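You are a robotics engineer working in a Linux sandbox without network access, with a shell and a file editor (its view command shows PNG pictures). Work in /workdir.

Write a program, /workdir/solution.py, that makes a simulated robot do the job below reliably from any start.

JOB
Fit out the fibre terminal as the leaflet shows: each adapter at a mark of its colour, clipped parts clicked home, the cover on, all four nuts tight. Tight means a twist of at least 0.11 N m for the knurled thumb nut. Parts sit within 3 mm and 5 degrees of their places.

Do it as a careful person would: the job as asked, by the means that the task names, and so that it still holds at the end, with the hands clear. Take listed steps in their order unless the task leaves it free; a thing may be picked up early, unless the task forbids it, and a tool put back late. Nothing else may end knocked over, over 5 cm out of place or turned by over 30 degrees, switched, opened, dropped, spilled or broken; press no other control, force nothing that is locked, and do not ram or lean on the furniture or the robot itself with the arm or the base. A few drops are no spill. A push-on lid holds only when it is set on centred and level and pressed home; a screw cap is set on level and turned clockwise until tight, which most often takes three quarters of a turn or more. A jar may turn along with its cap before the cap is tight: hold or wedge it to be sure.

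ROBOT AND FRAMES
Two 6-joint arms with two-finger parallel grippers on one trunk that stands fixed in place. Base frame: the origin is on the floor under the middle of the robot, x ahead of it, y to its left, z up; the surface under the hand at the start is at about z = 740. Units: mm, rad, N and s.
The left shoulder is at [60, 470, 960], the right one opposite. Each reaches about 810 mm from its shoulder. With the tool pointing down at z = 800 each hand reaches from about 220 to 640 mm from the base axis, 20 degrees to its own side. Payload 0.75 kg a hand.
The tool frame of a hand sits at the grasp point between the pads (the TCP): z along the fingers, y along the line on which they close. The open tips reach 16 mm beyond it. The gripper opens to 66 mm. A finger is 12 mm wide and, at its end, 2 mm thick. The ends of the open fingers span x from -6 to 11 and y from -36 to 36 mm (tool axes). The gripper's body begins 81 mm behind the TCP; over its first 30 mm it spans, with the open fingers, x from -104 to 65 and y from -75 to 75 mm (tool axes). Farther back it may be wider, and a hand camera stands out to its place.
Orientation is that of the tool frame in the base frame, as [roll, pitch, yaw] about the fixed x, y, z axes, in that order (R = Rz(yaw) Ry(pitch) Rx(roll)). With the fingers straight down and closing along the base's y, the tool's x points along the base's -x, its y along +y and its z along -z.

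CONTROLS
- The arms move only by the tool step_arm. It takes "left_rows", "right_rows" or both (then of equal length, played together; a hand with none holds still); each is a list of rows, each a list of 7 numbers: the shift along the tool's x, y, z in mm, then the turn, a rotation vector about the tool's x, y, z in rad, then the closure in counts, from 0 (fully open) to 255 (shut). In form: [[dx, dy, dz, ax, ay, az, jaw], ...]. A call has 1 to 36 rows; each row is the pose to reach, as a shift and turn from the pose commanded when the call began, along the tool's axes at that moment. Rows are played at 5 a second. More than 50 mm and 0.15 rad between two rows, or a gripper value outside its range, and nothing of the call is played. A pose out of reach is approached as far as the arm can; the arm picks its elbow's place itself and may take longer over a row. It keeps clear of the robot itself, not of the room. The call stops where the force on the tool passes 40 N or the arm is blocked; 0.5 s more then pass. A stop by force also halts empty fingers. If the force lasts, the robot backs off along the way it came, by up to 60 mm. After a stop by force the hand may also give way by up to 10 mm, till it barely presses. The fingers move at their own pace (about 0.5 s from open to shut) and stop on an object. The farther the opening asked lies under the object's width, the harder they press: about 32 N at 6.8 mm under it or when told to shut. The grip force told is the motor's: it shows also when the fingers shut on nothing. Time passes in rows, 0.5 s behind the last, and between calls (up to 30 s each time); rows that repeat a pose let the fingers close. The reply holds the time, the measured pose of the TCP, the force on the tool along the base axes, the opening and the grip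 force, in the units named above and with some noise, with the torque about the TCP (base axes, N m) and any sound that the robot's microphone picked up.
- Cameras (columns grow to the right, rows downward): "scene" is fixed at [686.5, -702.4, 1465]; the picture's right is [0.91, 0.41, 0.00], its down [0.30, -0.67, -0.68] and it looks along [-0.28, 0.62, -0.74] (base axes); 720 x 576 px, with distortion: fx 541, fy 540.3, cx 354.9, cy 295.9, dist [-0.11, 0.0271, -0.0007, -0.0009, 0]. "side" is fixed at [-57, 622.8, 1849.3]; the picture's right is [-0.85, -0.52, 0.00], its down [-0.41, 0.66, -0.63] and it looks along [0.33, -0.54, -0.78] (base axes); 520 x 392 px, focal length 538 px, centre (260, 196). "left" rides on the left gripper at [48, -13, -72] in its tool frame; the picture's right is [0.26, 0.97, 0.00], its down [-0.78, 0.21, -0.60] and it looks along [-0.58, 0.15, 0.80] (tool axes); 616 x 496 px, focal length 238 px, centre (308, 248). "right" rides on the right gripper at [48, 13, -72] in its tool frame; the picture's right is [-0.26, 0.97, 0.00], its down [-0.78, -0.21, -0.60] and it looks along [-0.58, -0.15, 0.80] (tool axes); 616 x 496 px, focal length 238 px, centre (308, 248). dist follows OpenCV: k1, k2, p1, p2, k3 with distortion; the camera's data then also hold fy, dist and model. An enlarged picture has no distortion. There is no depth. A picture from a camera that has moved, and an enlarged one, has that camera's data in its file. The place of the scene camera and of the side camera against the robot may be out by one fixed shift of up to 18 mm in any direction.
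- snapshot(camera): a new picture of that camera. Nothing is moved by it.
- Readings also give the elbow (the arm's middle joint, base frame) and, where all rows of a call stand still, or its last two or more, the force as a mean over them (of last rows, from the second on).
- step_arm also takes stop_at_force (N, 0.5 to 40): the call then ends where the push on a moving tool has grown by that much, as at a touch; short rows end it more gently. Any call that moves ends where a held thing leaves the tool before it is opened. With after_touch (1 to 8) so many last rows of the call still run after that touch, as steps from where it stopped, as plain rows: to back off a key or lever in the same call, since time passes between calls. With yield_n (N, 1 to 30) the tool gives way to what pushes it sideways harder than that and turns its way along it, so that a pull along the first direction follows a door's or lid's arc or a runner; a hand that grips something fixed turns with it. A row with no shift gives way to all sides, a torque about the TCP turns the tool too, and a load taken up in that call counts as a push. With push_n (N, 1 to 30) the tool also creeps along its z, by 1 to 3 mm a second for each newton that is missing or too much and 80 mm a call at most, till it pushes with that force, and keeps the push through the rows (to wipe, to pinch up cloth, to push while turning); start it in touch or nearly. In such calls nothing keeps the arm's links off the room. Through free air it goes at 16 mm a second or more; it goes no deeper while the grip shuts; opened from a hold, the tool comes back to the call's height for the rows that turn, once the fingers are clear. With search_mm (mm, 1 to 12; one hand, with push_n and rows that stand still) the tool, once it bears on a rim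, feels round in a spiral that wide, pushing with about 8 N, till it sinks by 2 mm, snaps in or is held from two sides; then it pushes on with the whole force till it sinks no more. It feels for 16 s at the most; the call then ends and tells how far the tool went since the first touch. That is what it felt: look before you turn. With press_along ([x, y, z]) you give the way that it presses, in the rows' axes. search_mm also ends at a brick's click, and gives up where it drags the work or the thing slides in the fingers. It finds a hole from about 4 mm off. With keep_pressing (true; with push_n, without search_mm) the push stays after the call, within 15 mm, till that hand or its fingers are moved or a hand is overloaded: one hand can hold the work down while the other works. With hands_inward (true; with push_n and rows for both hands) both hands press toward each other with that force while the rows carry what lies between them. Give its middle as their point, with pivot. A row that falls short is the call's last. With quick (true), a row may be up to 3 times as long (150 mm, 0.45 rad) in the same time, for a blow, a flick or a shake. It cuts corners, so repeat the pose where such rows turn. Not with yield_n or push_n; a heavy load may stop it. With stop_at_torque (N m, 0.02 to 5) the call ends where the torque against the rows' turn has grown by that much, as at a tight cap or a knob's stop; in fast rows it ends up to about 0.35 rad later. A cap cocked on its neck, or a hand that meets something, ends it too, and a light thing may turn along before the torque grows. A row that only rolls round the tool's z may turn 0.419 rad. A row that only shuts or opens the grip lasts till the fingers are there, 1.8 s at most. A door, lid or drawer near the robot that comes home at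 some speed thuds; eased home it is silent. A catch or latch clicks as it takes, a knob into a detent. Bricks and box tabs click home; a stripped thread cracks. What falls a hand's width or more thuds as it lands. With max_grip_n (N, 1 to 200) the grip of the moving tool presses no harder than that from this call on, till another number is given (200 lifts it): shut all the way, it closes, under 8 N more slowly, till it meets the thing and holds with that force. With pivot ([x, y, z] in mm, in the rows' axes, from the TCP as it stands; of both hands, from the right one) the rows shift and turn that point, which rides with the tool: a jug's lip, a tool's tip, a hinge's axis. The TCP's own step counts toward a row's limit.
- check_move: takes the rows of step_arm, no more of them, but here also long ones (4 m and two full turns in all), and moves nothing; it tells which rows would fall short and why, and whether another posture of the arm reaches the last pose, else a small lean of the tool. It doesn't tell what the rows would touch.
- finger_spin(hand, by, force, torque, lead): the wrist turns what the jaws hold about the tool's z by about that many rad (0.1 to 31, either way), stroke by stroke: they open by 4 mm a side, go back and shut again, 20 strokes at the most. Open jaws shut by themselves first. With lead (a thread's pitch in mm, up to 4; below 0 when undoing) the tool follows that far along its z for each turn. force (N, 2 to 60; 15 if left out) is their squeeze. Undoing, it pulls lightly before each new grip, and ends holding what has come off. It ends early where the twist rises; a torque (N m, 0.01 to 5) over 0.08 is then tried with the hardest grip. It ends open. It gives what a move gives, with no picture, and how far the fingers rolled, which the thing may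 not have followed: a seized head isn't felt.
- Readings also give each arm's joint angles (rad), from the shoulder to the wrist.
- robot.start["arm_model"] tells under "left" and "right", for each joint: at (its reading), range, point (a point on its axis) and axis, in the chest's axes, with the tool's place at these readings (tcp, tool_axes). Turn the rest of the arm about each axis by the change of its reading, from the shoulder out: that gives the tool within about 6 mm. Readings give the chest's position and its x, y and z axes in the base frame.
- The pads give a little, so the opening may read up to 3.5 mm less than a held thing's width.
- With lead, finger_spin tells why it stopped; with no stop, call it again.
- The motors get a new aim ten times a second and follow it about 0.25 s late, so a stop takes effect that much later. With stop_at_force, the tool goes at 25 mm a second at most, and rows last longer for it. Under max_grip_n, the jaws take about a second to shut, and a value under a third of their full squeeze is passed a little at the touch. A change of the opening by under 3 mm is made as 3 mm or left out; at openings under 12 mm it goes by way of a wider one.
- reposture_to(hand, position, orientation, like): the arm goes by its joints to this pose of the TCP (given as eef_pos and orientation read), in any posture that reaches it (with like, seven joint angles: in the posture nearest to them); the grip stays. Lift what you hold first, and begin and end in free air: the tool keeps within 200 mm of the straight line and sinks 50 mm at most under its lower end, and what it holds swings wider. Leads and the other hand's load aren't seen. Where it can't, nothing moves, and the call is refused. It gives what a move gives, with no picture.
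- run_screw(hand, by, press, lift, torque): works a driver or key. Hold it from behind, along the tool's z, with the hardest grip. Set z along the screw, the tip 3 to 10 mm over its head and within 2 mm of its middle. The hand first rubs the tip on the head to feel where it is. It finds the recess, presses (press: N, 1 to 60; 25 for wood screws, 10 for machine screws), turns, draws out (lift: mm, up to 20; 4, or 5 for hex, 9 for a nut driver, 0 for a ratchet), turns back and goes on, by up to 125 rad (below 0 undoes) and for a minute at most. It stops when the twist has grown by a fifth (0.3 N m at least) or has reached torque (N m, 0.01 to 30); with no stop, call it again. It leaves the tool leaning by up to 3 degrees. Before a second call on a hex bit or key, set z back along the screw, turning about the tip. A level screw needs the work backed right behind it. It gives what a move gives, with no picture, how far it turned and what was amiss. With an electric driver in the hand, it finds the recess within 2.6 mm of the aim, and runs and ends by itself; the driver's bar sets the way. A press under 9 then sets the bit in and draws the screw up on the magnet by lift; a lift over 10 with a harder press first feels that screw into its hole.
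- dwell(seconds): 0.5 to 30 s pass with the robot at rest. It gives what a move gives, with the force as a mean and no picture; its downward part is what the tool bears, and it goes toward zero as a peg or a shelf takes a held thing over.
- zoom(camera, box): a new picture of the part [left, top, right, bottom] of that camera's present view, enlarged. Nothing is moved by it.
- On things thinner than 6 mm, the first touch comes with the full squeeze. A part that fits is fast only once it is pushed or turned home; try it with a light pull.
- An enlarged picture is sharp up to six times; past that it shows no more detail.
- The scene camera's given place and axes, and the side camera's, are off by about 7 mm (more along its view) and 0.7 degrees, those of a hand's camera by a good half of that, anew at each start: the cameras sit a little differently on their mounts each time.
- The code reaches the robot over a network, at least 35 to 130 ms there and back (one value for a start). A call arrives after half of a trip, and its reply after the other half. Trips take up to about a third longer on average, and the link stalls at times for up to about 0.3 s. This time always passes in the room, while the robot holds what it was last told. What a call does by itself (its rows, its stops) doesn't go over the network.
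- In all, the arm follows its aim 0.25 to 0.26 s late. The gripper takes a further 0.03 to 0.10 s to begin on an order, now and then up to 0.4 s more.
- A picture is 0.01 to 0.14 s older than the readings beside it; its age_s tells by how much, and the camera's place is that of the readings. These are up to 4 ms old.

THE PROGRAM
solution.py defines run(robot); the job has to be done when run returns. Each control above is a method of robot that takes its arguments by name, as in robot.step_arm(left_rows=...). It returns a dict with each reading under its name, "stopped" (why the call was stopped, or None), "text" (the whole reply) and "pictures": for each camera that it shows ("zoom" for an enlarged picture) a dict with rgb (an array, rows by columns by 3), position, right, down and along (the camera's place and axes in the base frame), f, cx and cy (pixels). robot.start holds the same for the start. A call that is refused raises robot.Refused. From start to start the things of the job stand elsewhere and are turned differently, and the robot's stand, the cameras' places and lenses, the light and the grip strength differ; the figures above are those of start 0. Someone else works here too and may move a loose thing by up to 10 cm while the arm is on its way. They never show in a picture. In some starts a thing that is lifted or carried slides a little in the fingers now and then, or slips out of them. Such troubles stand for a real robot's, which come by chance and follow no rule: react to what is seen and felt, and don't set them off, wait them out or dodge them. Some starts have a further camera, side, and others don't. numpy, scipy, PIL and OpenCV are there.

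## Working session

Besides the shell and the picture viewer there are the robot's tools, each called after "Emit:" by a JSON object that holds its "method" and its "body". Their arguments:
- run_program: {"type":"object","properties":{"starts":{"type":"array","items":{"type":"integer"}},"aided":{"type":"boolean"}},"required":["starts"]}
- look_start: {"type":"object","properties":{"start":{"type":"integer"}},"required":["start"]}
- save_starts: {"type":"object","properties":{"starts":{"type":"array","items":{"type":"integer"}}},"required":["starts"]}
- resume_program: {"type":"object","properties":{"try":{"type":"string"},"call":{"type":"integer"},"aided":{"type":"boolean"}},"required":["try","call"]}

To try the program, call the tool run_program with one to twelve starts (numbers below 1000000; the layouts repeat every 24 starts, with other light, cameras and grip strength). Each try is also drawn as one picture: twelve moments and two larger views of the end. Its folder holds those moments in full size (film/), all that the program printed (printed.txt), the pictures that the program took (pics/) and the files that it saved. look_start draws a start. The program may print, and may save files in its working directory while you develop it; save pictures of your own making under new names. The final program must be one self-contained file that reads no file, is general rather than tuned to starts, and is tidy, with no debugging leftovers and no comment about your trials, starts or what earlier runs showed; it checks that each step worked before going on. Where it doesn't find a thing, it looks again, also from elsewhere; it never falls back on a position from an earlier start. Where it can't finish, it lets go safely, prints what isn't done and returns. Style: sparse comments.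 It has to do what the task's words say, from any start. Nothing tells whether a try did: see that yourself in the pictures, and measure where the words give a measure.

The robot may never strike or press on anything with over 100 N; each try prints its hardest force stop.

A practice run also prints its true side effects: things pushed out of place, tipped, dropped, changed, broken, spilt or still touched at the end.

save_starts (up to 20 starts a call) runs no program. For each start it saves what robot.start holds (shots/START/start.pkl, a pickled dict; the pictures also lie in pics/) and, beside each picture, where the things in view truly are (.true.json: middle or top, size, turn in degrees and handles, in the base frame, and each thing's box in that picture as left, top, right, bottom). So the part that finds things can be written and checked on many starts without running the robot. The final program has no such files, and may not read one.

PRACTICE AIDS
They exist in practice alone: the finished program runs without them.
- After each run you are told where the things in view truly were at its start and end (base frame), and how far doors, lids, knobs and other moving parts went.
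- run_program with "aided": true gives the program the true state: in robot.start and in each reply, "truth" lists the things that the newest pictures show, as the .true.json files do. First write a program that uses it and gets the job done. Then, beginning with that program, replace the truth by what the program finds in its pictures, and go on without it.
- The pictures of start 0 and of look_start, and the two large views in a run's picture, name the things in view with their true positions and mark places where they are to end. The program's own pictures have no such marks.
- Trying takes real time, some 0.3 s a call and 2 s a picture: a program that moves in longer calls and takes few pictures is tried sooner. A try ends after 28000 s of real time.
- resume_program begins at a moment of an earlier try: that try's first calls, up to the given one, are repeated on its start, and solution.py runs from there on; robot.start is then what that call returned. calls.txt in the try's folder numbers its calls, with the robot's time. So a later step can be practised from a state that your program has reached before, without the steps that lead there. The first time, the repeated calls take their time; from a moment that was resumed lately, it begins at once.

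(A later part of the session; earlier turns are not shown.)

```bash
cd /workdir && cat src/i_plan.py src/j_hands.py
```

```text
# ---------------------------------------------------------------- planning grips and moves

def strain(arm, tools):
    """A cost of reaching tool poses: small in the middle of the arm's range, infinite beyond it."""
    q = arm.chain.ik(tools)
    over = lambda value, width: np.maximum(value / width, 0) ** 2
    cost = (over(1.0 - q[..., 2], 0.4) + over(q[..., 1] - 1.1, 0.12) + over(0.7 - q[..., 4], 0.3)
            + over(q[..., 4] - 1.85, 0.3) + over(np.abs(q[..., 3]) - 0.7, 0.8) + over(np.abs(q[..., 5]) - 1.9, 1.6))
    return np.where(within_reach(q), cost, np.inf)


def poses(p, R):
    T = np.zeros(np.broadcast_shapes(p.shape[:-1], R.shape[:-2]) + (4, 4))
    T[..., :3, :3], T[..., :3, 3], T[..., 3, 3] = R, p, 1
    return T


def combos(*values):
    return [v.ravel() for v in np.meshgrid(*map(np.asarray, values), indexing="ij")]


def upright(kind, T):
    return (abs(T[2, 2]) if kind.flips else T[2, 2]) > 0.9


def cross_ways(kind, T):
    """The level directions across which a part can be gripped: heading, width, and its length the other way."""
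    R = T[:3, :3]
    if kind.round and abs(R[2, 2]) > 0.7:
        return [(a, kind.spans[0], 0) for a in np.arange(12) * PI / 12]
    if kind.round:
        return [(heading(R[:, 2]) + PI / 2, kind.spans[0], 0), (heading(R[:, 2]), kind.spans[2], 0)]
    level = np.argsort(np.abs(R[2]))[:2]
    return [(heading(R[:, i]), kind.spans[i], min(kind.spans[j], 70)) for i, j in (level, level[::-1]) if kind.spans[i] < 58]


class Grips:
    """Tool poses that grip a part, with the jaws' openings, the widths gripped and their costs."""

    def __init__(self, tools, opening, width, tilt, cost):
        self.tools, self.opening, self.width, self.tilt, self.cost = tools, opening, width, tilt, cost

    def __len__(self):
        return len(self.cost)

    def __getitem__(self, i):
        return Grips(self.tools[i], self.opening[i], self.width[i], self.tilt[i], self.cost[i])

    def feasible(self, arm, relief):
        """Those that the arm can take without touching anything, best first."""
        cost = self.cost + strain(arm, self.tools)
        grips = Grips(self.tools, self.opening, self.width, self.tilt, cost)[np.isfinite(cost)]
        if len(grips):
            clear = relief.clearance(grips.tools, grips.opening)
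            roomy = relief.clearance(grips.tools, grips.opening + 5)
            grips.cost = np.where(clear > 0.3, grips.cost + 0.5 * (roomy < 0.3), np.inf)
        order = np.argsort(grips.cost)
        return grips[order[np.isfinite(grips.cost[order])]]


def grips_on(kind, T, ways, tilts=(0,), rolls=(0,), skews=(0,), shifts=(0,), pad=PAD_X, floor=1.2):
    """Grips across the given ways: tilted about the closing line, rolled, turned askew or shifted along the part."""
    way, side, tilt, roll, skew, shift, gap_each = combos(range(len(ways)), (0, PI), rad(tilts), rad(rolls), rad(skews),
                                                          shifts, (4.5, 2.5))
    angle, width, length = np.array(ways)[way].T
    R = about(2, angle + side + skew - PI / 2) @ DOWN @ about(1, tilt) @ about(0, roll)
    flat_down = abs(T[2, 2]) > 0.9
    pinch = apply(T, kind.bulk.centre) if not flat_down else apply(T, kind.pinch)
    if flat_down and T[2, 2] < 0:
        pinch[2] = apply(T, kind.bulk.centre * 2 - kind.pinch)[2] if kind.flips else apply(T, kind.bulk.centre)[2]
    along = np.c_[-np.sin(angle), np.cos(angle), 0 * angle] * (shift * np.maximum(length - 24, 0) / 2)[:, None]
    tools = poses(pinch + along - R @ np.array([pad, 0, TIP - 3.5]), R)
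    opening = np.minimum(width / np.cos(skew) + 12 * np.abs(np.tan(skew)) + 2 * gap_each, OPEN)
    lowest = (tools[:, 2, 3] + R[:, 2, 2] * TIP + np.minimum(R[:, 2, 0] * -1.6, R[:, 2, 0] * 8.3)
              - np.abs(R[:, 2, 1]) * (opening / 2 + 1.4))
    tools[:, 2, 3] += np.maximum(TABLE + floor - lowest, 0)
    top = apply(T, kind.hull)[:, 2].max()
    higher_tip = np.maximum(lowest, TABLE + floor) + np.abs(R[:, 2, 1]) * (opening + width) / 2
    cost = ((tilt / 0.55) ** 2 + (roll / 0.2) ** 2 + (skew / 0.25) ** 2 + np.abs(shift) + 0.4 * (gap_each < 3)
            + 0.01 * width)
    keep = (higher_tip < top - 2) & ((length > 24) | (shift == 0))
    return Grips(tools, opening, width, tilt, cost)[keep]


def fitting_grips(kind, T):
    """The upright grips with which a part goes into the shell."""
    ways = cross_ways(kind, T) if kind.round else [(heading(T[:3, kind.across]), kind.spans[kind.across], 0)]
    return grips_on(kind, T, ways, pad=1.0 if kind is nut else PAD_X)


def carrying_grips(kind, T):
    if kind in (shell_kind, cover):
        return grips_on(kind, T, cross_ways(kind, T), tilts=(0, 8, -8, 16, -16, 24, -24))
    crooked = dict(rolls=(0, 12, -12), skews=(0, 18, -18), shifts=(0, 1, -1))
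    return grips_on(kind, T, cross_ways(kind, T), tilts=(0, 12, -12, 24, -24, 33, -33, 40, -40, -45, -49),
                    **({} if kind.round else crooked))


def site_tools(site, W):
    """The tool poses in which a part can be held when it sits at its site."""
    kind, T = site.kind, W @ site.at
    ways = [(heading(T[:3, 1]), kind.spans[1], 0)]
    if kind is nut:
        ways = [(heading(T[:3, 1]) + a, kind.spans[1], 0) for a in np.arange(4) * PI / 4]
    return grips_on(kind, T, ways).tools[::2]


def fitters(arms, site, W):
    return [arm for arm in arms if strain(arm, site_tools(site, W)).min() < 1.3]


class Move:
    """Picking a part up and setting it down elsewhere, where it comes to rest at T."""

    def __init__(self, arm, grip, release, T, cost):
        self.arm, self.grip, self.release, self.T, self.cost = arm, grip, release, T, cost


SPOTS = np.stack(combos(np.arange(200, 640, 12.0), np.arange(-520, 420, 12.0)), -1)
RESIDUE = rad(14)


def set_downs(arm, kind, grips, T, after, relief, wish, limit):
    """Moves with one of the grips that leave the part turned by after (one rotation for each grip), or that about z."""
    spots = SPOTS[(look_up(relief.room, SPOTS) > kind.bulk.size.min() / 2 + 6) & np.isfinite(wish(SPOTS))]
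    rng, found = np.random.default_rng(len(spots)), []
    for k in range(len(grips) if len(spots) else 0):
        grip, (tipped, settled) = grips[k], after(grips[k])
        spot, yaw = spots[rng.integers(len(spots), size=1500)], rng.uniform(-PI, PI, 1500)
        turn = poses(np.c_[spot, 0 * yaw], about(2, yaw))
        rest = kind.resting(settled @ T[:3, :3], 0, 0)
        tools = turn @ kind.resting(tipped @ T[:3, :3], 0, 0) @ inv(T) @ grip.tools
        tools[:, 2, 3] += 0.5
        cost = grip.cost + strain(arm, tools) + wish(spot) + 0.1 * np.abs(yaw) + norm(spot - T[:2, 3], axis=1) / 600
        best = np.argsort(cost)[:min(np.isfinite(cost).sum(), 400)]
        if len(best):
            foot = apply(rest, kind.hull) @ np.swapaxes(turn[best, :3, :3], 1, 2) + turn[best, None, :3, 3]
            room = look_up(relief.room, foot).min(1)
            free = (room > 6) & (relief.clearance(tools[best], grip.opening + 3) > 0.3)
            total = np.where(free, cost[best] + 2 * np.maximum(1 - room / 24, 0), np.inf)
            found += [Move(arm, grip, tools[best[i]], turn[best[i]] @ rest, total[i])
                      for i in np.argsort(total)[:limit] if free[i]]
    return found


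def varied(grips, count):
    """The best grips that differ in their leaning."""
    chosen = []
    for k, tool in enumerate(grips.tools):
        if len(chosen) < count and all(np.abs(tool[:3, :3] - grips.tools[j, :3, :3]).max() > 0.19 for j in chosen):
            chosen.append(k)
    return grips[np.array(chosen, int)]


def carries(arm, kind, T, around, without, wish, limit=2):
    grips = varied(carrying_grips(kind, T).feasible(arm, around), 12)
    return set_downs(arm, kind, grips, T, lambda grip: (np.eye(3), np.eye(3)), without, wish, limit)


def tippings(arm, kind, T, around, without, wish, limit=2):
    """Moves that tip a part over by a quarter turn towards standing; it drops the last bit by itself."""
    top = T[:3, 2]
    ways = [way for way in cross_ways(kind, T) if abs(np.cos(way[0]) * top[0] + np.sin(way[0]) * top[1]) < 0.3]
    if not ways:
        return []
    grips = grips_on(kind, T, ways, tilts=(-38, -43, -47, 30, 35), skews=(0,))
    if abs(top[2]) < 0.7 and not kind.flips:
        grips = grips[grips.tools[:, :3, 2] @ top < 0]

    def after(grip):
        axis = -np.sign(grip.tilt) * grip.tools[:3, 1]
        return rot(axis * (PI / 2 - RESIDUE)), rot(axis * PI / 2)

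    return set_downs(arm, kind, varied(grips.feasible(arm, around), 4), T, after, without, wish, limit)


def near_shoulders(arms, avoid=None):
    """A wish for spots that are well within the reach of one of these arms."""
    def wish(spots):
        r = np.min([norm(spots - arm.chain.shoulder[:2], axis=1) for arm in arms], 0)
        cost = (np.maximum(r - 480, 0) / 90) ** 2 + (np.maximum(270 - spots[:, 0], 0) / 50) ** 2
        return cost if avoid is None else np.where(avoid(spots), np.inf, cost)
    return wish


class Planner:
    """Finds the few moves that bring a part upright to where a fitting arm can take it."""

    def __init__(self, arms, relief_with, kind):
        self.arms, self.relief_with, self.kind = arms, relief_with, kind
        self.without = relief_with(None)

    def take(self, T, takers):
        """The best arm and grip for fitting the part that lies at T, if any."""
        if not upright(self.kind, T):
            return None
        around = self.relief_with(T)
        options = [(arm, fitting_grips(self.kind, T).feasible(arm, around)) for arm in takers]
        options = [(arm, grips[0]) for arm, grips in options if len(grips)]
        return min(options, key=lambda option: option[1].cost, default=None)

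    def moves(self, T, takers, tip):
        around, wish = self.relief_with(T), near_shoulders(takers)
        found = [move for arm in self.arms
                 for move in (tippings if tip else carries)(arm, self.kind, T, around, self.without, wish)]
        return sorted(found, key=lambda move: move.cost)

    def route(self, T, takers, depth):
        """A list of that many moves after which the part can be taken, or None."""
        if depth == 0:
            return [] if self.take(T, takers) else None
        quarters = 0 if upright(self.kind, T) else 1 if abs(T[2, 2]) < 0.7 else 2
        options = self.moves(T, takers if depth == 1 else self.arms, True)[:6] if 0 < quarters <= depth else []
        if quarters < depth:
            options += self.moves(T, takers, False)[:(12, 8, 4, 3)[depth - 1]]
        for move in options:
            rest = self.route(move.T, takers, depth - 1)
            if rest is not None:
                return [move] + rest
        return None


def shell_distance(points, spots, yaws):
    """How far points lie outside the shell, for each of its poses."""
    d = points[None, :, :2] - spots[:, None]
    cos, sin = np.cos(yaws)[:, None], np.sin(yaws)[:, None]
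    x, y = np.abs(d[..., 0] * cos + d[..., 1] * sin), np.abs(d[..., 1] * cos - d[..., 0] * sin)
    return np.minimum(np.hypot(np.maximum(x - 100, 0), np.maximum(y - 69, 0)), np.hypot(np.maximum(x - 113, 0), y) - 8)


def swept_distance(points, W, spots, yaws):
    """The same along the shell's straight way from W to each pose."""
    yaw = heading(W[:, 0])
    return np.min([shell_distance(points, W[:2, 3] + s * (spots - W[:2, 3]), yaw + s * (yaws - yaw))
                   for s in (0.25, 0.5, 0.75, 1)], 0)


def shell_places(arms, W, sites, parts, usable):
    """Poses to drag the shell to so that every site is in reach, with the parts in the way, easiest first."""
    dx, dy, turn = combos(np.arange(-200, 101, 10.0), np.arange(-200, 201, 10.0), rad(np.arange(-90, 91, 7.5)))
    spots, yaws = W[:2, 3] + np.c_[dx, dy], heading(W[:, 0]) + turn
    place = lambda P: P @ np.swapaxes(about(2, yaws), 1, 2)[..., :2] + spots[:, None]
    at = place(np.array([site.at[:3, 3] for site in sites]))
    reach = np.min([norm(at - arm.chain.shoulder[:2], axis=2) for arm in arms], 0)
    cost = ((np.maximum(reach.max(1) - 550, 0) / 22) ** 2 + (np.maximum(300 - at[..., 0].min(1), 0) / 40) ** 2
            + np.hypot(dx, dy) / 250 + 0.5 * np.abs(turn) + 0.7 * ((dx != 0) | (dy != 0) | (turn != 0)))
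    rim = np.array([(x, y, 0) for x in (-95, 0, 95) for y in (-63, 63)] + [(x, 0, 0) for x in COVER_STUDS])
    good = (reach.max(1) < 582) & (at[..., 0].min(1) > 250) & look_up(usable, place(rim)).all(1)
    for part in parts:
        if part.kind is cover:
            shoulder = min((arm.chain.shoulder for arm in arms), key=lambda p: norm(p - part.middle))
            good &= norm(spots - shoulder[:2], axis=1) < 578
    spots, yaws, cost = spots[good], yaws[good], cost[good]
    moved = (norm(spots - W[:2, 3], axis=1) > 1) | (np.abs(yaws - heading(W[:, 0])) > 0.01)
    blocked = []
    for part in parts:
        foot = np.unique(np.round(apply(part.T, part.kind.hull)[:, :2] / 4) * 4, axis=0)
        blocked.append(moved & (swept_distance(foot, W, spots, yaws).min(1) < 10))
        cost = cost + blocked[-1] * {cover: 8, deck: 1.6}.get(part.kind, 1)
    return [(flat(*spots[k], TABLE, yaws[k]), [part for part, b in zip(parts, blocked) if b[k]])
            for k in np.argsort(cost)[:200]]


# ---------------------------------------------------------------- moving about, picking up and setting down

def fit_thing(view, shape, T, others, info, stages, reaches=(1.5, 0.8, 0.5)):
    """Fits a shape that is expected at T in the base frame; info and stages are along the base's axes."""
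    F = pose(apply(T, shape.centre))
    own, start = inv(F) @ T, inv(view.camera) @ F

    def edges(C):
        back = inv(view.camera @ C)
        return Edges(view, [(shape, own)], C, [(s, back @ at) for s, at in others], pose(Z * (TABLE - F[2, 3])))

    C = hunt(edges, start, np.zeros(3), stages, 500)
    fit = refine([edges(C)], C, start, info, reaches)
    fit.world = view.camera @ fit.T @ own
    return fit


def levelled(kind, T):
    """The resting pose on the table that is nearest to T."""
    R = T[:3, :3] @ rot(X * PI * (kind.flips and T[2, 2] < -0.7))
    k = np.abs(R[2]).argmax()
    up = unit(R[:, 2] * [1, 1, 0]) if kind.round and k < 2 else Z * np.sign(R[2, k])
    now = R[:, 2] if kind.round and k < 2 else R[:, k]
    return kind.resting(rot(unit(np.cross(now, up)) * angle_between(now, up)) @ R, *apply(T, kind.bulk.centre)[:2])


ON_TABLE = spread((6, 6, 1.0), (0.4, 0.4, 12))
NEARBY = (((2.5, 2.5, 0.3), (0.1, 0.1, 6), 0.002, 1.5), ((0.8, 0.8, 0.3), (0.1, 0.1, 2), 0.002, 0.6))


class Bench:
    """What is known of the table, and the arms' ways across it."""

    def __init__(self, robot):
        self.robot = robot
        self.arms = [Arm(robot, "right"), Arm(robot, "left")]
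        self.shell, self.loose, self.sites = Part(shell_kind, None), [], []
        self.ground = np.full(MAP_SIZE[::-1], TABLE, np.float32)
        self.ground[:PLATFORM_X] = PLATFORM_TOP
        self.usable = np.zeros(self.ground.shape, np.uint8)
        self.held, self.grasp = None, None

    @property
    def W(self):
        return self.shell.T

    def seated(self):
        return [Part(site.kind, self.W @ site.at) for site in self.sites if site.done]

    def parts(self, but=None):
        return [part for part in [self.shell] + self.seated() + self.loose if part is not but and part is not self.held]

    def relief(self, but=None, extra=()):
        return Relief(self.ground, self.usable, self.parts(but) + list(extra))

    def around(self, point, but=None, within=70):
        return [(part.kind.shape, part.T) for part in self.parts(but)
                if norm((part.middle - point)[:2]) < within + part.kind.radius]

    def park(self, arm):
        T = pose((300, 1.15 * arm.chain.shoulder[1], 990), DOWN)
        if norm(arm.tool[:3, 3] - T[:3, 3]) > 25:
            self.go(arm, T)

    def travel(self, arm, T, jaw=None):
        for other in self.arms:
            if other is not arm:
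                self.park(other)
        self.go(arm, T, jaw)

    def go(self, arm, T, jaw=None):
        """Up, across and down again, no higher than what lies between demands."""
        relief, start = self.relief(), arm.tool
        load = None if self.held is None else apply(self.grasp, self.held.kind.hull)
        opening = max(arm.opening, jaw or 0)
        lowest = lambda tool: apply(tool, np.vstack([FINGERS, BODY] + ([] if load is None else [load])))[:, 2].min()

        def column(tool, level):
            rise = max(level - lowest(tool), 0)
            qs = arm.chain.ik(np.array([shifted(tool, Z * h) for h in np.linspace(0, rise, int(rise / 22) + 2)]))
            qs[1:, 2] = np.maximum(qs[1:, 2], np.minimum(qs[0, 2], 0.55))
            return list(qs)

        for level in TABLE + np.array([14, 24, 36, 50, 65, 85, 110, 150, 200]):
            up, down = column(start, level), column(T, level)[::-1]
            a, b = up[-1], down[0]
            count = int(np.abs((b - a) * [14, 12, 10, 8, 8, 8]).max()) + 2
            across = np.array([arm.chain.fk(a + (b - a) * s) for s in np.linspace(0, 1, 6 * count)])
            if min(relief.clearance(across, o, load).min() for o in (opening, arm.opening)) > 7:
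                break
        s = np.linspace(0, 1, count + 1)[1:]
        across = [a + (b - a) * u for u in 0.5 * s + 0.25 * (1 - np.cos(PI * s))]
        rising = norm(up[-1] - up[0]) > 1e-3
        if rising and jaw is not None and not arm.glide(up[1:], rest=False):
            raise Trouble("the arm was stopped on its way up")
        path = (up[1:] + [a] if rising and jaw is None else []) + across
        if not arm.glide(path + ([b] + down[1:] if norm(down[-1] - b) > 1e-3 else []), jaw):
            raise Trouble("the arm was stopped on its way")

    def sight_part(self, arm, part):
        """Fits a loose part from where the hand is; returns its pose as that arm sees it, or None."""
        view = close_up(arm, part.middle, part.kind.radius + 9)
        if view is None:
            return None
        fit = fit_thing(view, part.kind.shape, part.T, self.around(part.middle, part), ON_TABLE, NEARBY)
        LOG(view, fit, "sight " + part.kind.name)
        return fit.world if fit.support > 0.62 and fit.count > 30 else None

    def pick(self, arm, part, grip):
        """Has a last look at the part from just above it, and takes it."""
        kind, planned = part.kind, part.T
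        look = nudge(grip.tools, (-7, 0, -45, 0, 0, 0))
        relief = self.relief()
        while relief.clearance(look[None], grip.opening + 8)[0] < 5 and look[2, 3] < 900:
            look = shifted(look, Z * 6)
        self.travel(arm, look, jaw=grip.opening)
        seen = self.sight_part(arm, part)
        if seen is None:
            raise Lost(part)
        if kind.round and abs(planned[2, 2]) > 0.9:
            seen = shifted(planned, apply(seen, kind.bulk.centre) - part.middle)
        part.T = levelled(kind, seen)
        change = gap(planned, part.T)
        if norm(change[:3]) > 4 or norm(change[3:]) > 0.14:
            raise Trouble("the " + kind.name + " lies a little differently")
        tool = shifted(part.T @ inv(planned) @ grip.tools, apply(seen, kind.bulk.centre) - part.middle)
        above = shifted(tool, Z * max(apply(part.T, kind.hull)[:, 2].max() + 8 - apply(tool, Z * TIP)[2], 8))
        way = np.array([arm.chain.fk(q) for q in arm.line(above, 6)])
        if relief.clearance(way, grip.opening).min() < 2:
            self.go(arm, above)
        aim = arm.settle_over(above, [Z * TIP], 1.1, 3)
        down = [arm.chain.ik(shifted(aim, (tool - above)[:3, 3] * s)) for s in (0.4, 0.75, 1)]
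        if not arm.glide(down) or arm.tool[2, 3] > tool[2, 3] + 4:
            arm.slide(shifted(above, Z * 15))
            raise Lost(part)
        SAY("pick", kind.name, arm.name, "miss", gap(tool, arm.tool)[:3], "z", seen[2, 3] - part.T[2, 3], "change", change[:3])
        arm.stay(3, jaw=0)
        SAY("  opening", arm.opening, grip.width)
        if not grip.width - 4.5 < arm.opening < grip.width + 3:
            arm.stay(2, jaw=grip.opening + 4)
            arm.slide(shifted(above, Z * 15))
            raise Lost(part)
        self.held, self.grasp = part, inv(arm.tool) @ shifted(part.T, apply(seen, kind.bulk.centre) - part.middle)
        self.grasp[1, 3] -= apply(self.grasp, kind.pinch if abs(part.T[2, 2]) > 0.9 else kind.bulk.centre)[1]
        self.width, arm.load = arm.opening, kind.weight

    def check_hold(self, arm):
        if abs(arm.opening - self.width) > 4:
            raise Lost(self.held)

    def let_go(self, arm, each=3.0, rise=30):
        arm.load = 0.0
        arm.play([arm.command(arm.q)] * 3, jaw=min(self.width + 1.5 + 2 * each, OPEN))
        self.held = None
        arm.slide(shifted(arm.tool, Z * rise), 10, rest=False)

    def carry(self, part, move):
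        arm = move.arm
        self.pick(arm, part, move.grip)
        self.travel(arm, shifted(move.release, Z * 6))
        self.check_hold(arm)
        arm.slide(move.release, 3)
        part.T = levelled(part.kind, move.T)
        self.let_go(arm)


class Lost(Trouble):
    def __init__(self, part):
        super().__init__("the " + part.kind.name + " is not where it should be")
        self.part = part
```

```bash
cd /workdir && cat src/k_spot.py src/l_survey.py src/m_seat.py src/n_job.py
```

```text
# ---------------------------------------------------------------- spotting things on the table

LEAFLET = Shape([(0, 300, -215, 215, -1, 0, WHITE)])
LEAFLET_SLOPE = turned(Y, -rad(60))


def fit_leaflet(view, W):
    """The pose of the middle of the leaflet's foot, somewhere behind the shell, and how well it fits."""
    best = flat(W[0, 3] + 230, W[1, 3], TABLE)
    for reach, blur in ((1.0, 2.5), (0.15, 1.0)):
        edges = Edges(view, [(LEAFLET, LEAFLET_SLOPE)], inv(view.camera) @ best, floor=HERE)
        dx, dy, yaw = combos(*(np.linspace(-r, r, n) * reach for r, n in ((110, 45), (160, 33), (0.3, 25))))
        tried = best @ poses(np.c_[dx, dy, 0 * dx], about(2, yaw))
        score = scan(edges, inv(view.camera) @ tried, blur) if len(edges.P) > 20 else 0 * dx
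        best = tried[score.argmax()]
    return best, score.max()


def patches(view, scale):
    """For each material, masks of the pixels that may show it; scale is in pixels per mm."""
    light = view.log.mean(2)
    tint = view.log - light[..., None]
    tint = tint - np.median(tint[norm(tint, axis=2) < np.percentile(norm(tint, axis=2), 60)], axis=0)
    hues = np.log(ALBEDO[list(HUES)] + 12)
    likeness = unit(tint) @ unit(hues - hues.mean(1, keepdims=True)).T
    vivid = norm(tint, axis=2) > 0.16
    found = {hue: [vivid & (likeness.argmax(2) == k) & (likeness.max(2) > 0.9)] for k, hue in enumerate(HUES)}
    square = lambda mm: np.ones((int(mm * scale) | 1,) * 2, np.uint8)
    dark = cv2.morphologyEx(light, cv2.MORPH_BLACKHAT, square(34)) * ~vivid
    broad = cv2.morphologyEx(light, cv2.MORPH_BLACKHAT, square(75)) * ~vivid
    pale = cv2.morphologyEx(light, cv2.MORPH_TOPHAT, square(26)) * ~vivid
    busy = norm(np.concatenate(view.slope(1.0), 2), axis=2) > 0.16
    found.update({BLACK: [dark > 0.33, dark > 0.6], SLATE: [broad > 0.3, broad > 0.55], WHITE: [pale > 0.12],
                  STEEL: [pale > 0.1, (pale > 0.1) | (dark > 0.35) | (busy & ~vivid)]})
    close = lambda mask, mm: cv2.morphologyEx(mask.astype(np.uint8), cv2.MORPH_CLOSE, disc(int(mm * scale) + 1))
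    return {key: [close(mask, {YELLOW: 6, STEEL: 3.5}.get(key, 3)) for mask in masks] for key, masks in found.items()}


def spot(view, kind, rests, masks, scale, open_ground, others):
    """Fits of a kind of part, lying in one of the given ways, to the patches of its material."""
    guesses, step = [], max(int(2.2 * scale), 1)
    for mask, R in product(masks, rests):
        rest, size = kind.resting(R, 0, 0), np.abs(R) @ (kind.shape.size if kind is not cover else (64, 16, 60))
        half, symmetric = size[:2].min() / 2, kind.round and abs(R[2, 2]) > 0.9
        depth = cv2.distanceTransform(mask, cv2.DIST_L2, 3)[::step, ::step] / scale
        count, labels = cv2.connectedComponents((depth > 0.55 * half).astype(np.uint8))
        for k in range(1, count):
            seeds = view.ground(np.argwhere(labels == k)[:, ::-1] * step, TABLE + 0.55 * size[2])
            seeds = seeds[open_ground(seeds)]
            if (not len(seeds) or depth[labels == k].max() > 1.3 * half + 0.6 * size[2] + 3
                    or norm(np.ptp(seeds, axis=0)) < 0.5 * (size[:2].max() - 2 * half) - 3):
                continue
            seeds, best = seeds[::len(seeds) // 150 + 1] * [1, 1, 0], (0, None, None)
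            for yaw in np.arange(1 if symmetric else 6 if kind.flips or abs(R[2, 2]) > 0.9 else 12) * PI / 6:
                T = flat(*seeds.mean(0), yaw) @ rest
                edges = Edges(view, [(kind.shape, HERE)], inv(view.camera) @ T, floor=inv(T) @ pose(Z * TABLE),
                              up=T[2, :3], pixels=6 + kind.radius / 8)
                yaws = yaw + np.linspace(-PI, PI, 1 if symmetric else 3 + int(kind.radius / 12), endpoint=False) / 12
                tried = (poses(seeds[:, None], about(2, yaws)[None]) @ rest).reshape(-1, 4, 4)
                score = scan(edges, inv(view.camera) @ tried, 1.3 * scale) if len(edges.P) > 10 else np.zeros(len(tried))
                best = max(best, (score.max(), tried[score.argmax()], mask), key=lambda guess: guess[0])
            if best[0] > 0.27 and filled(view, kind, best[1], mask) > 0.5:
                guesses.append(best)
    fits = []
    for _, T, mask in sorted(guesses, key=lambda guess: -guess[0])[:2 * kind.count + 2]:
        if all(fit.support < 0.9 or norm(apply(T, kind.bulk.centre) - apply(fit.world, kind.bulk.centre)) > 4 for fit in fits):
            fit = fit_thing(view, kind.shape, T, others, ON_TABLE, [((1.2, 1.2, 0.3), (0.1, 0.1, 3), 0.004, 1.0)], (2, 1, 0.6))
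            fit.support *= min(filled(view, kind, fit.world, mask) / 0.8, 1)
            fits.append(fit)
    return fits


def filled(view, kind, T, mask):
    """The share of a part's outline in the picture that the mask fills."""
    ring = cv2.convexHull(view.pixels(apply(T, np.vstack(solids(kind.shape)))).astype(np.float32))[:, 0]
    uv = np.stack(combos(*np.linspace(ring.min(0), ring.max(0), 24).T), -1)
    uv = uv[np.isfinite(cast_all([(kind.shape, T)], view.eye, view.rays(uv) @ view.camera[:3, :3].T)[0])]
    seen = np.round(uv[view.shows(uv)]).astype(int)
    return mask[seen[:, 1], seen[:, 0]].mean() if len(seen) > 0.6 * len(uv) else 0.0


def rests_of(kind, fallen):
    """The ways in which a part may lie: as laid out, or after a fall."""
    usual = {grommet: ON_SIDE[:1], splitter: [np.eye(3), ON_SIDE[0]]}.get(kind, [np.eye(3)])
    if not fallen or kind is cover:
        return usual
    sides = [] if kind is deck else ON_SIDE[:1] + ([] if kind.round or kind.radius > 20 else [rot(Y * PI / 2)])
    return [np.eye(3)] + sides + ([] if kind.flips else [rot(X * PI)])


def overlap(a, b):
    """Whether the middle of either part lies within the other."""
    def within(point, part):
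        off = np.abs((point - part.middle) * [1, 1, 0] @ part.T[:3, :3])
        return (off < part.kind.bulk.size / 2 + 2).all()
    return within(a.middle, b) or within(b.middle, a)


# ---------------------------------------------------------------- calibrating and surveying

class Surveyor(Bench):
    """Finds the shell, calibrates both arms on it, and then finds everything else."""

    def outlook(self, arms, point, distance, yaws=np.arange(12) * PI / 6, tilts=(0, 12, 24, 36, 48), towards=None):
        """The arm and tool pose that see a point most easily from that distance, or None."""
        relief, best = self.relief(), (np.inf, None)
        for arm in arms:
            out = heading(point - arm.chain.shoulder)
            ways = out + np.array([0, 0.7, -0.7, PI]) if towards is None else [towards]
            yaw, tilt, way = combos(yaws, rad(tilts), ways)
            tools = np.array([viewpoint(arm, point, distance, leaning(*a)) for a in zip(yaw, tilt, way)])
            cost = strain(arm, tools) + (tilt / 0.45) ** 2 + 0.05 * norm(arm.chain.ik(tools) - arm.q, axis=1)
            cost[relief.clearance(tools, OPEN) < 12] = np.inf
            if cost.min() < best[0]:
                best = cost.min(), (arm, tools[cost.argmin()])
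        return best[1]

    def find_shell(self, arms, view_at):
        """Looks over the bench until the shell shows; returns the arm, its view and the fit."""
        for dx, dy in ((0, 0), (0, 120), (0, -120), (90, 60), (-90, -60), (-90, 200), (90, -200)):
            found = self.outlook(arms, view_at + (dx, dy, 0), 340, yaws=(0, 0.5, -0.5))
            if found is None:
                continue
            self.travel(*found, jaw=OPEN)
            view = snapshot(found[0])
            things = [(SHELL, HERE)] + [(site.kind.shape, site.at) for site in self.sites if site.done]
            fits = [fit_shell(view, W, things, (2.5, 6)) for W in shell_candidates(view, TABLE)]
            SAY("first", [round(fit.support, 2) for fit in fits])
            fit = max(fits, key=lambda fit: fit.support, default=None)
            if fit is not None and fit.support > 0.76:
                return found[0], view, fit
        raise Trouble("the shell is nowhere to be seen")

    def varied_poses(self, arm, count, rng):
        """Tool poses that see the shell from postures as different as possible, the nearest first."""
        tools = np.array([viewpoint(arm, self.W[:3, 3], rng.uniform(215, 330),
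                                    leaning(rng.uniform(-PI, PI), rng.uniform(0, 0.6), rng.uniform(-PI, PI)))
                          for _ in range(2500)])
        tools = tools[(strain(arm, tools) < 2.5) & (self.relief().clearance(tools, OPEN) > 15)]
        q = arm.chain.ik(tools) * [2, 2, 1.5, 1, 1, 0.5]
        chosen = [norm(q - arm.q * [2, 2, 1.5, 1, 1, 0.5], axis=1).argmin()]
        while len(chosen) < count:
            chosen.append(norm(q[:, None] - q[chosen], axis=2).min(1).argmax())
        order = chosen[:1]
        while len(order) < len(set(chosen)):
            order.append(min(set(chosen) - set(order), key=lambda k: norm(q[k] - q[order[-1]])))
        return tools[order]

    def calibrate_arm(self, arm, rng):
        views = []
        for tool in self.varied_poses(arm, 8, rng):
            self.travel(arm, tool, jaw=OPEN)
            view = snapshot(arm)
            fit = fit_shell(view, self.W)
            for W in shell_candidates(view, TABLE):
                if fit.support < 0.72 and W[:3, 0] @ self.W[:3, 0] > 0.9:
                    fit = fit_shell(view, W, widths=(2.5, 6))
            if fit.support > 0.72:
                views.append((view, fit))
                arm.sightings.append((view.motors, fit))
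                fingers = fit_fingers(arm, view)
                if fingers.support > 0.9 and sum(motors is None for motors, _ in arm.sightings) < 3:
                    arm.sightings.append((None, fingers))
                self.shell.T, misses = calibrate(self.arms, self.W)
        SAY("cal", [round(f.support, 2) for v, f in views])
        return views

    def get_bearings(self):
        """Calibrates both arms on the shell and reads the colours of its marks."""
        rng = np.random.default_rng(0)
        self.shell.T = flat(420, -70, TABLE)
        self.set_ground(flat(560, 0), 2000, 75)
        for attempt in range(3):
            arm, view, fit = self.find_shell(self.arms[:1], self.W[:3, 3])
            for each in self.arms:
                each.sightings = [(view.motors, fit)] if each is arm else []
            self.shell.T, _ = calibrate(self.arms, view.camera @ fit.T)
            self.set_ground(flat(self.W[0, 3] + 160, 0), 2000, 60)
            views = [self.calibrate_arm(arm, rng) for arm in self.arms]
            self.shell.T, misses = calibrate(self.arms, self.W)
            SAY("W", self.W[:3, 3], np.degrees(heading(self.W[:, 0])), "misses", misses.round(1).tolist())
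            for arm in self.arms:
                SAY(arm.name, np.degrees(arm.offset), gap(arm.told_mount, arm.mount) * [1, 1, 1, 57, 57, 57])
            if min(map(len, views)) >= 5 and np.mean(misses < 7) > 0.8:
                return read_marks(views[0] + views[1])
        raise Trouble("the arms could not be calibrated on the shell")

    def set_ground(self, leaflet, width, unknown):
        """Charts the platform and the leaflet, with a margin of height for things not yet found."""
        x, y = np.meshgrid(*(np.arange(n) + c for n, c in zip(MAP_SIZE[::-1], MAP_CORNER)), indexing="ij")
        local = apply(inv(leaflet), np.stack([x, y, 0 * x], -1))
        slope = np.clip(1.75 * (local[..., 0] + 8), 0, 280) * (np.abs(local[..., 1]) < width / 2)
        self.ground[:] = TABLE + np.maximum(slope, unknown)
        self.ground[:PLATFORM_X] = PLATFORM_TOP + unknown / 3

    def find_leaflet(self):
        for dy in (0, 90, -90):
            found = self.outlook(self.arms, self.W[:3, 3] + (220, dy, 0), 400, yaws=(0,))
            if found is not None:
                self.travel(*found, jaw=OPEN)
                leaflet, score = fit_leaflet(snapshot(found[0]), self.W)
                SAY("leaflet", leaflet[:2, 3], np.degrees(heading(leaflet[:, 0])), score)
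                if score > 0.4:
                    return leaflet, 470
        return flat(self.W[0, 3] + 190, self.W[1, 3]), 2000

    def look_for(self, kinds, point, fallen=False, distance=400):
        """Parts of these kinds that show round a point and are not known yet, each with its support."""
        found = self.outlook(self.arms, point, distance, yaws=(0, 0.3, -0.3))
        found = found or self.outlook(self.arms, point, distance - 70)
        if found is None:
            return []
        self.travel(*found, jaw=OPEN)
        view = close_up(found[0], point, 0.34 * distance)
        scale = view.f / norm(point - view.eye)
        masks, known = patches(view, scale), self.relief().fine

        def open_ground(P):
            sight = P[:, None] + (view.eye - P)[:, None] * np.linspace(0, 0.6, 12)[:, None]
            hidden = (look_up(known, sight) > np.maximum(sight[..., 2], self.ground.min()) + 1).any(1)
            return ~hidden & (P[:, 0] < 780) & (np.abs(P[:, 1]) < 620)

        others = self.around(point, within=200)
        fits = [(kind, fit) for kind in kinds
                for fit in spot(view, kind, rests_of(kind, fallen), masks[kind.shape.material[0]], scale, open_ground, others)]
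        return [(fit.support, Part(kind, levelled(kind, fit.world))) for kind, fit in fits if fit.support > 0.62]

    def missing(self):
        kinds = [part.kind for part in self.loose + self.seated()]
        return [kind for kind in LOOSE if kinds.count(kind) < kind.count]

    def adopt(self, candidates, least):
        for support, part in sorted(candidates, key=lambda c: -c[0]):
            if support > least and part.kind in self.missing() and not any(overlap(part, other) for other in self.loose):
                self.loose.append(part)
                SAY("found", part.kind.name, support, part.middle, part.T[2, :3])

    def tiles(self, shift):
        """Points to look at that cover the bench, in a winding order."""
        xs, ys = np.array([280, 450, 620]) + 85 * shift, np.arange(-300, 301 + 100 * shift, 200) - 100 * shift
        return [np.array([min(x, 660), self.centre_y + y, TABLE]) for k, y in enumerate(ys) for x in xs[::(-1) ** k]]

    def survey(self):
        self.centre_y, leaflet = self.W[1, 3], self.find_leaflet()
        self.set_ground(*leaflet, 45)
        candidates = sum((self.look_for(LOOSE, point) for point in self.tiles(0)), [])
        self.adopt(candidates, 0.75)
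        for point in self.tiles(-0.6) + self.tiles(1):
            if self.missing():
                candidates += self.look_for(self.missing(), point, distance=360)
                self.adopt(candidates, 0.75)
        self.adopt(candidates, 0.62)
        self.set_ground(*leaflet, 0)
        middles = np.array([part.middle for part in self.loose + [self.shell]])
        cv2.fillConvexPoly(self.usable, cv2.convexHull(cells(middles).copy()), 1)
        self.usable = cv2.dilate(self.usable, disc(12))


def read_marks(sightings):
    """The kind of adapter that each slot's mark asks for."""
    marks, blueness = np.array([(x, MARK_Y, 4.05) for x in SLOTS]), [[] for _ in SLOTS]
    for view, fit in sightings:
        eye, uv = inv(fit.T)[:3, 3], view.project(apply(fit.T, marks))
        seen = view.shows(uv) & (SHELL.cast(eye, marks - eye)[2] == MARK)
        for k, colour in enumerate(view.sample(uv[None])[0]):
            if seen[k]:
                blueness[k].append(colour[2] - colour[1])
    rank = np.argsort(np.argsort([-np.median(b or [0]) for b in blueness]))
    SAY("marks", [(len(b), round(float(np.median(b or [0])), 2)) for b in blueness])
    return [blue_adapter if r < blue_adapter.count else green_adapter for r in rank]


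# ---------------------------------------------------------------- seating parts

class Seater(Surveyor):
    """Brings held parts into their sites."""

    def sight_shell(self, arm):
        """Fits the shell from where the hand is, as that arm sees it."""
        view = snapshot(arm)
        things = [(SHELL, HERE)] + [(site.kind.shape, site.at) for site in self.sites if site.done]
        others = [] if self.held is None else [(self.held.kind.shape, inv(self.W) @ view.tool @ self.grasp)]
        edges = lambda T: Edges(view, things, T, others, floor=HERE)
        start = inv(view.camera) @ self.W
        for stages in ([(1.5, 0.6, 0.005, 1.2)], [((9, 9, 1), (0.2, 0.2, 4), 0.003, 2.2), (2, 0.8, 0.005, 1.2)]):
            T = hunt(edges, start, SHELL.centre, stages, 500 if len(stages) == 1 else 3000)
            fit = refine([edges(T)], T, start, spread((20, 20, 2), (0.5, 0.5, 8)), (2, 1, 0.6))
            if fit.support > 0.72:
                break
        LOG(view, fit, "shell")
        SAY("  shell %.2f" % fit.support, gap(self.W, view.camera @ fit.T) * [1, 1, 1, 57, 57, 57])
        if fit.support < 0.62:
            raise Lost(self.shell)
        self.shell.T = view.camera @ fit.T

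    def sight_held(self, arm):
        """Fits the part in the fingers, first where it was and then farther off, in case it has slid."""
        kind = self.held.kind
        view = close_up(arm, apply(arm.tool @ self.grasp, kind.shape.centre), kind.radius + 6)
        T = view.tool @ self.grasp
        around = self.around(T[:3, 3])
        near = fit_thing(view, kind.shape, T, around, spread((1, 1, 0.25), (0.6, 0.6, 1.5)), ((0.6, 0.6, 0.001, 0.6),))
        far = fit_thing(view, kind.shape, T, around, spread(4, 8), ((2, 5, 0.005, 1.5), (0.7, 2, 0.004, 0.6)))
        fit = far if far.support > near.support + 0.07 else near
        LOG(view, fit, "held")
        SAY("  held %.2f %.2f" % (near.support, far.support), gap(T, near.world) * [1, 1, 1, 57, 57, 57], gap(T, far.world) * [1, 1, 1, 57, 57, 57])
        self.grasp = inv(view.tool) @ fit.world
        return fit.support

    def home_tool(self, arm, site):
        """The tool pose at which the held part sits in its site."""
        options = site_tools(site, self.W)
        best = options[strain(arm, options).argmin()]
        R = (inv(self.W @ site.at) @ best @ self.grasp)[:3, :3]
        yaw = heading(R[:, 0]) if site.kind.round else round(heading(R[:, 0]) / PI) * PI
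        return self.W @ site.at @ turned(Z, yaw) @ inv(self.grasp)

    def press(self, arm, home, aim, forces, floor):
        """Pushes down ever harder until the part snaps or is down; returns whether it snapped."""
        for force in forces:
            for _ in range(5):
                before = arm.tool[2, 3] - home[2, 3]
                q = arm.chain.ik(shifted(aim, Z * max(before - 2.5, floor)))
                way = np.clip((arm.chain.ik(shifted(aim, -Z * 6)) - arm.chain.ik(aim)) / 0.002, -1, 1)
                arm.play([arm.command(q, way) + arm.lead(-Z * force)] * 2)
                SAY("   F", force, gap(home, arm.tool)[:3] * [1, 1, -1], arm.force, arm.heard())
                if "snap" in arm.text:
                    return True
                if arm.tool[2, 3] - home[2, 3] > before - 0.8:
                    break
        return False

    def enter(self, arm, site):
        """Lowers the held part until it is in its guides; returns the tool's home pose and the aim for it."""
        kind = site.kind
        self.travel(arm, shifted(self.home_tool(arm, site), Z * (site.entry + 10)))
        for attempt in range(5):
            self.check_hold(arm)
            self.sight_shell(arm)
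            self.sight_held(arm)
            home = self.home_tool(arm, site)
            guided = apply(self.grasp, kind.guided)
            aim = arm.settle_over(shifted(home, Z * (site.entry + 3)), guided, 0.5, 6)
            aim = shifted(aim, -Z * (site.entry + 3))
            arm.glide([arm.chain.ik(shifted(aim, Z * (site.entry + h))) for h in (1, -1, -3, -4.5)], rest=False)
            SAY("  tap", gap(home, arm.tool)[:3] * [1, 1, -1], "entry", site.entry, arm.force, arm.heard())
            if arm.tool[2, 3] - home[2, 3] > site.entry - 2.5:
                self.press(arm, home, aim, (2,), -2)
            miss = norm((apply(arm.tool, guided) - apply(home, guided))[:, :2], axis=1).max()
            if arm.tool[2, 3] - home[2, 3] < site.entry - 2.5 or miss < (1.3 if kind is nut else 0.7):
                return home, aim
            arm.slide(shifted(home, Z * (site.entry + 10)), 6)
        raise Trouble("the " + kind.name + " does not go in")


# ---------------------------------------------------------------- the job

class Job(Seater):
    def planner(self, part):
        return Planner(self.arms, lambda T: self.relief(part, [] if T is None else [Part(part.kind, T)]), part.kind)

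    def shell_grip(self, goal):
        """An arm and grip with which the shell can be taken here and let go at the goal."""
        options = []
        for arm in self.arms:
            grips = carrying_grips(shell_kind, self.W).feasible(arm, self.relief())
            if len(grips):
                ends = goal @ inv(self.W) @ grips.tools
                cost = grips.cost + strain(arm, ends) + 9 * (np.abs(arm.chain.ik(ends) - arm.chain.ik(grips.tools))[:, 5] > 2.5)
                cost[Relief(self.ground, self.usable, []).clearance(ends, grips.opening) < 3] = np.inf
                options.append((cost.min(), arm, grips[cost.argmin()]))
        cost, arm, grip = min(options, key=lambda option: option[0], default=(np.inf, None, None))
        return (arm, grip) if cost < 6 else None

    def clearing(self, part, goal):
        """The best move that takes a part out of the shell's way."""
        def in_the_way(spots):
            return swept_distance(spots, self.W, goal[None, :2, 3], yaws)[0] < 16 + part.kind.radius

        yaws = np.array([heading(self.W[:, 0]) + wrap(heading(goal[:, 0]) - heading(self.W[:, 0]))])
        around, without = self.relief(), self.relief(part, [Part(shell_kind, goal)])
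        moves = [move for arm in self.arms
                 for move in carries(arm, part.kind, part.T, around, without, near_shoulders(self.arms, in_the_way))]
        return min(moves, key=lambda move: move.cost, default=None)

    def place_shell(self):
        """Draws the shell to where every site is within reach, after clearing its way."""
        sites = [site for site in self.sites if not site.done]
        for goal, blockers in shell_places(self.arms, self.W, sites, self.loose, self.usable)[:60]:
            if not all(fitters(self.arms, site, goal) for site in sites):
                continue
            if np.allclose(goal[:2], self.W[:2], atol=0.5):
                return
            found = self.shell_grip(goal)
            if found and all(self.clearing(part, goal) for part in blockers):
                break
        else:
            raise Trouble("there is no place for the shell within reach")
        SAY("shell goal", goal[:2, 3], np.degrees(heading(goal[:, 0])), [part.kind.name for part in blockers])
        for part in blockers:
            move = self.clearing(part, goal)
            if move is None:
                raise Trouble("the shell's way cannot be cleared")
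            self.carry(part, move)
        arm, grip = found
        self.pick(arm, self.shell, grip)
        start, turn = self.W, wrap(heading(goal[:, 0]) - heading(self.W[:, 0]))
        count = int(max(norm((goal - start)[:2, 3]) / 9, abs(turn) / 0.06)) + 2
        way = [shifted(start, (goal - start)[:3, 3] * s + Z * 3) @ turned(Z, turn * s) for s in np.linspace(0, 1, count)]
        arm.glide([arm.chain.ik(W @ inv(self.grasp)) for W in way + way[-1:] + [shifted(way[-1], -Z * 3.5)]])
        self.shell.T = levelled(shell_kind, arm.tool @ self.grasp)
        self.let_go(arm, rise=70)
        self.sight_shell(arm)

    def fetch(self, site):
        """Takes a part for the site, after setting it upright and within reach if need be; returns the arm."""
        takers = fitters(self.arms, site, self.W)
        for _ in range(6):
            parts = sorted((part for part in self.loose if part.kind is site.kind),
                           key=lambda part: norm(part.middle - self.W[:3, 3]))
            routes = ((part, self.planner(part).route(part.T, takers, depth)) for depth in range(5) for part in parts)
            part, route = next((pair for pair in routes if pair[1] is not None), (None, None))
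            if part is None:
                raise Trouble("no " + site.kind.name + " can be taken")
            if not route:
                arm, grip = self.planner(part).take(part.T, takers)
                self.pick(arm, part, grip)
                return arm
            SAY("carry", part.kind.name, len(route), np.degrees(route[0].grip.tilt), route[0].T[:2, 3])
            self.carry(part, route[0])
        raise Trouble("the " + site.kind.name + " could not be set upright within reach")
```

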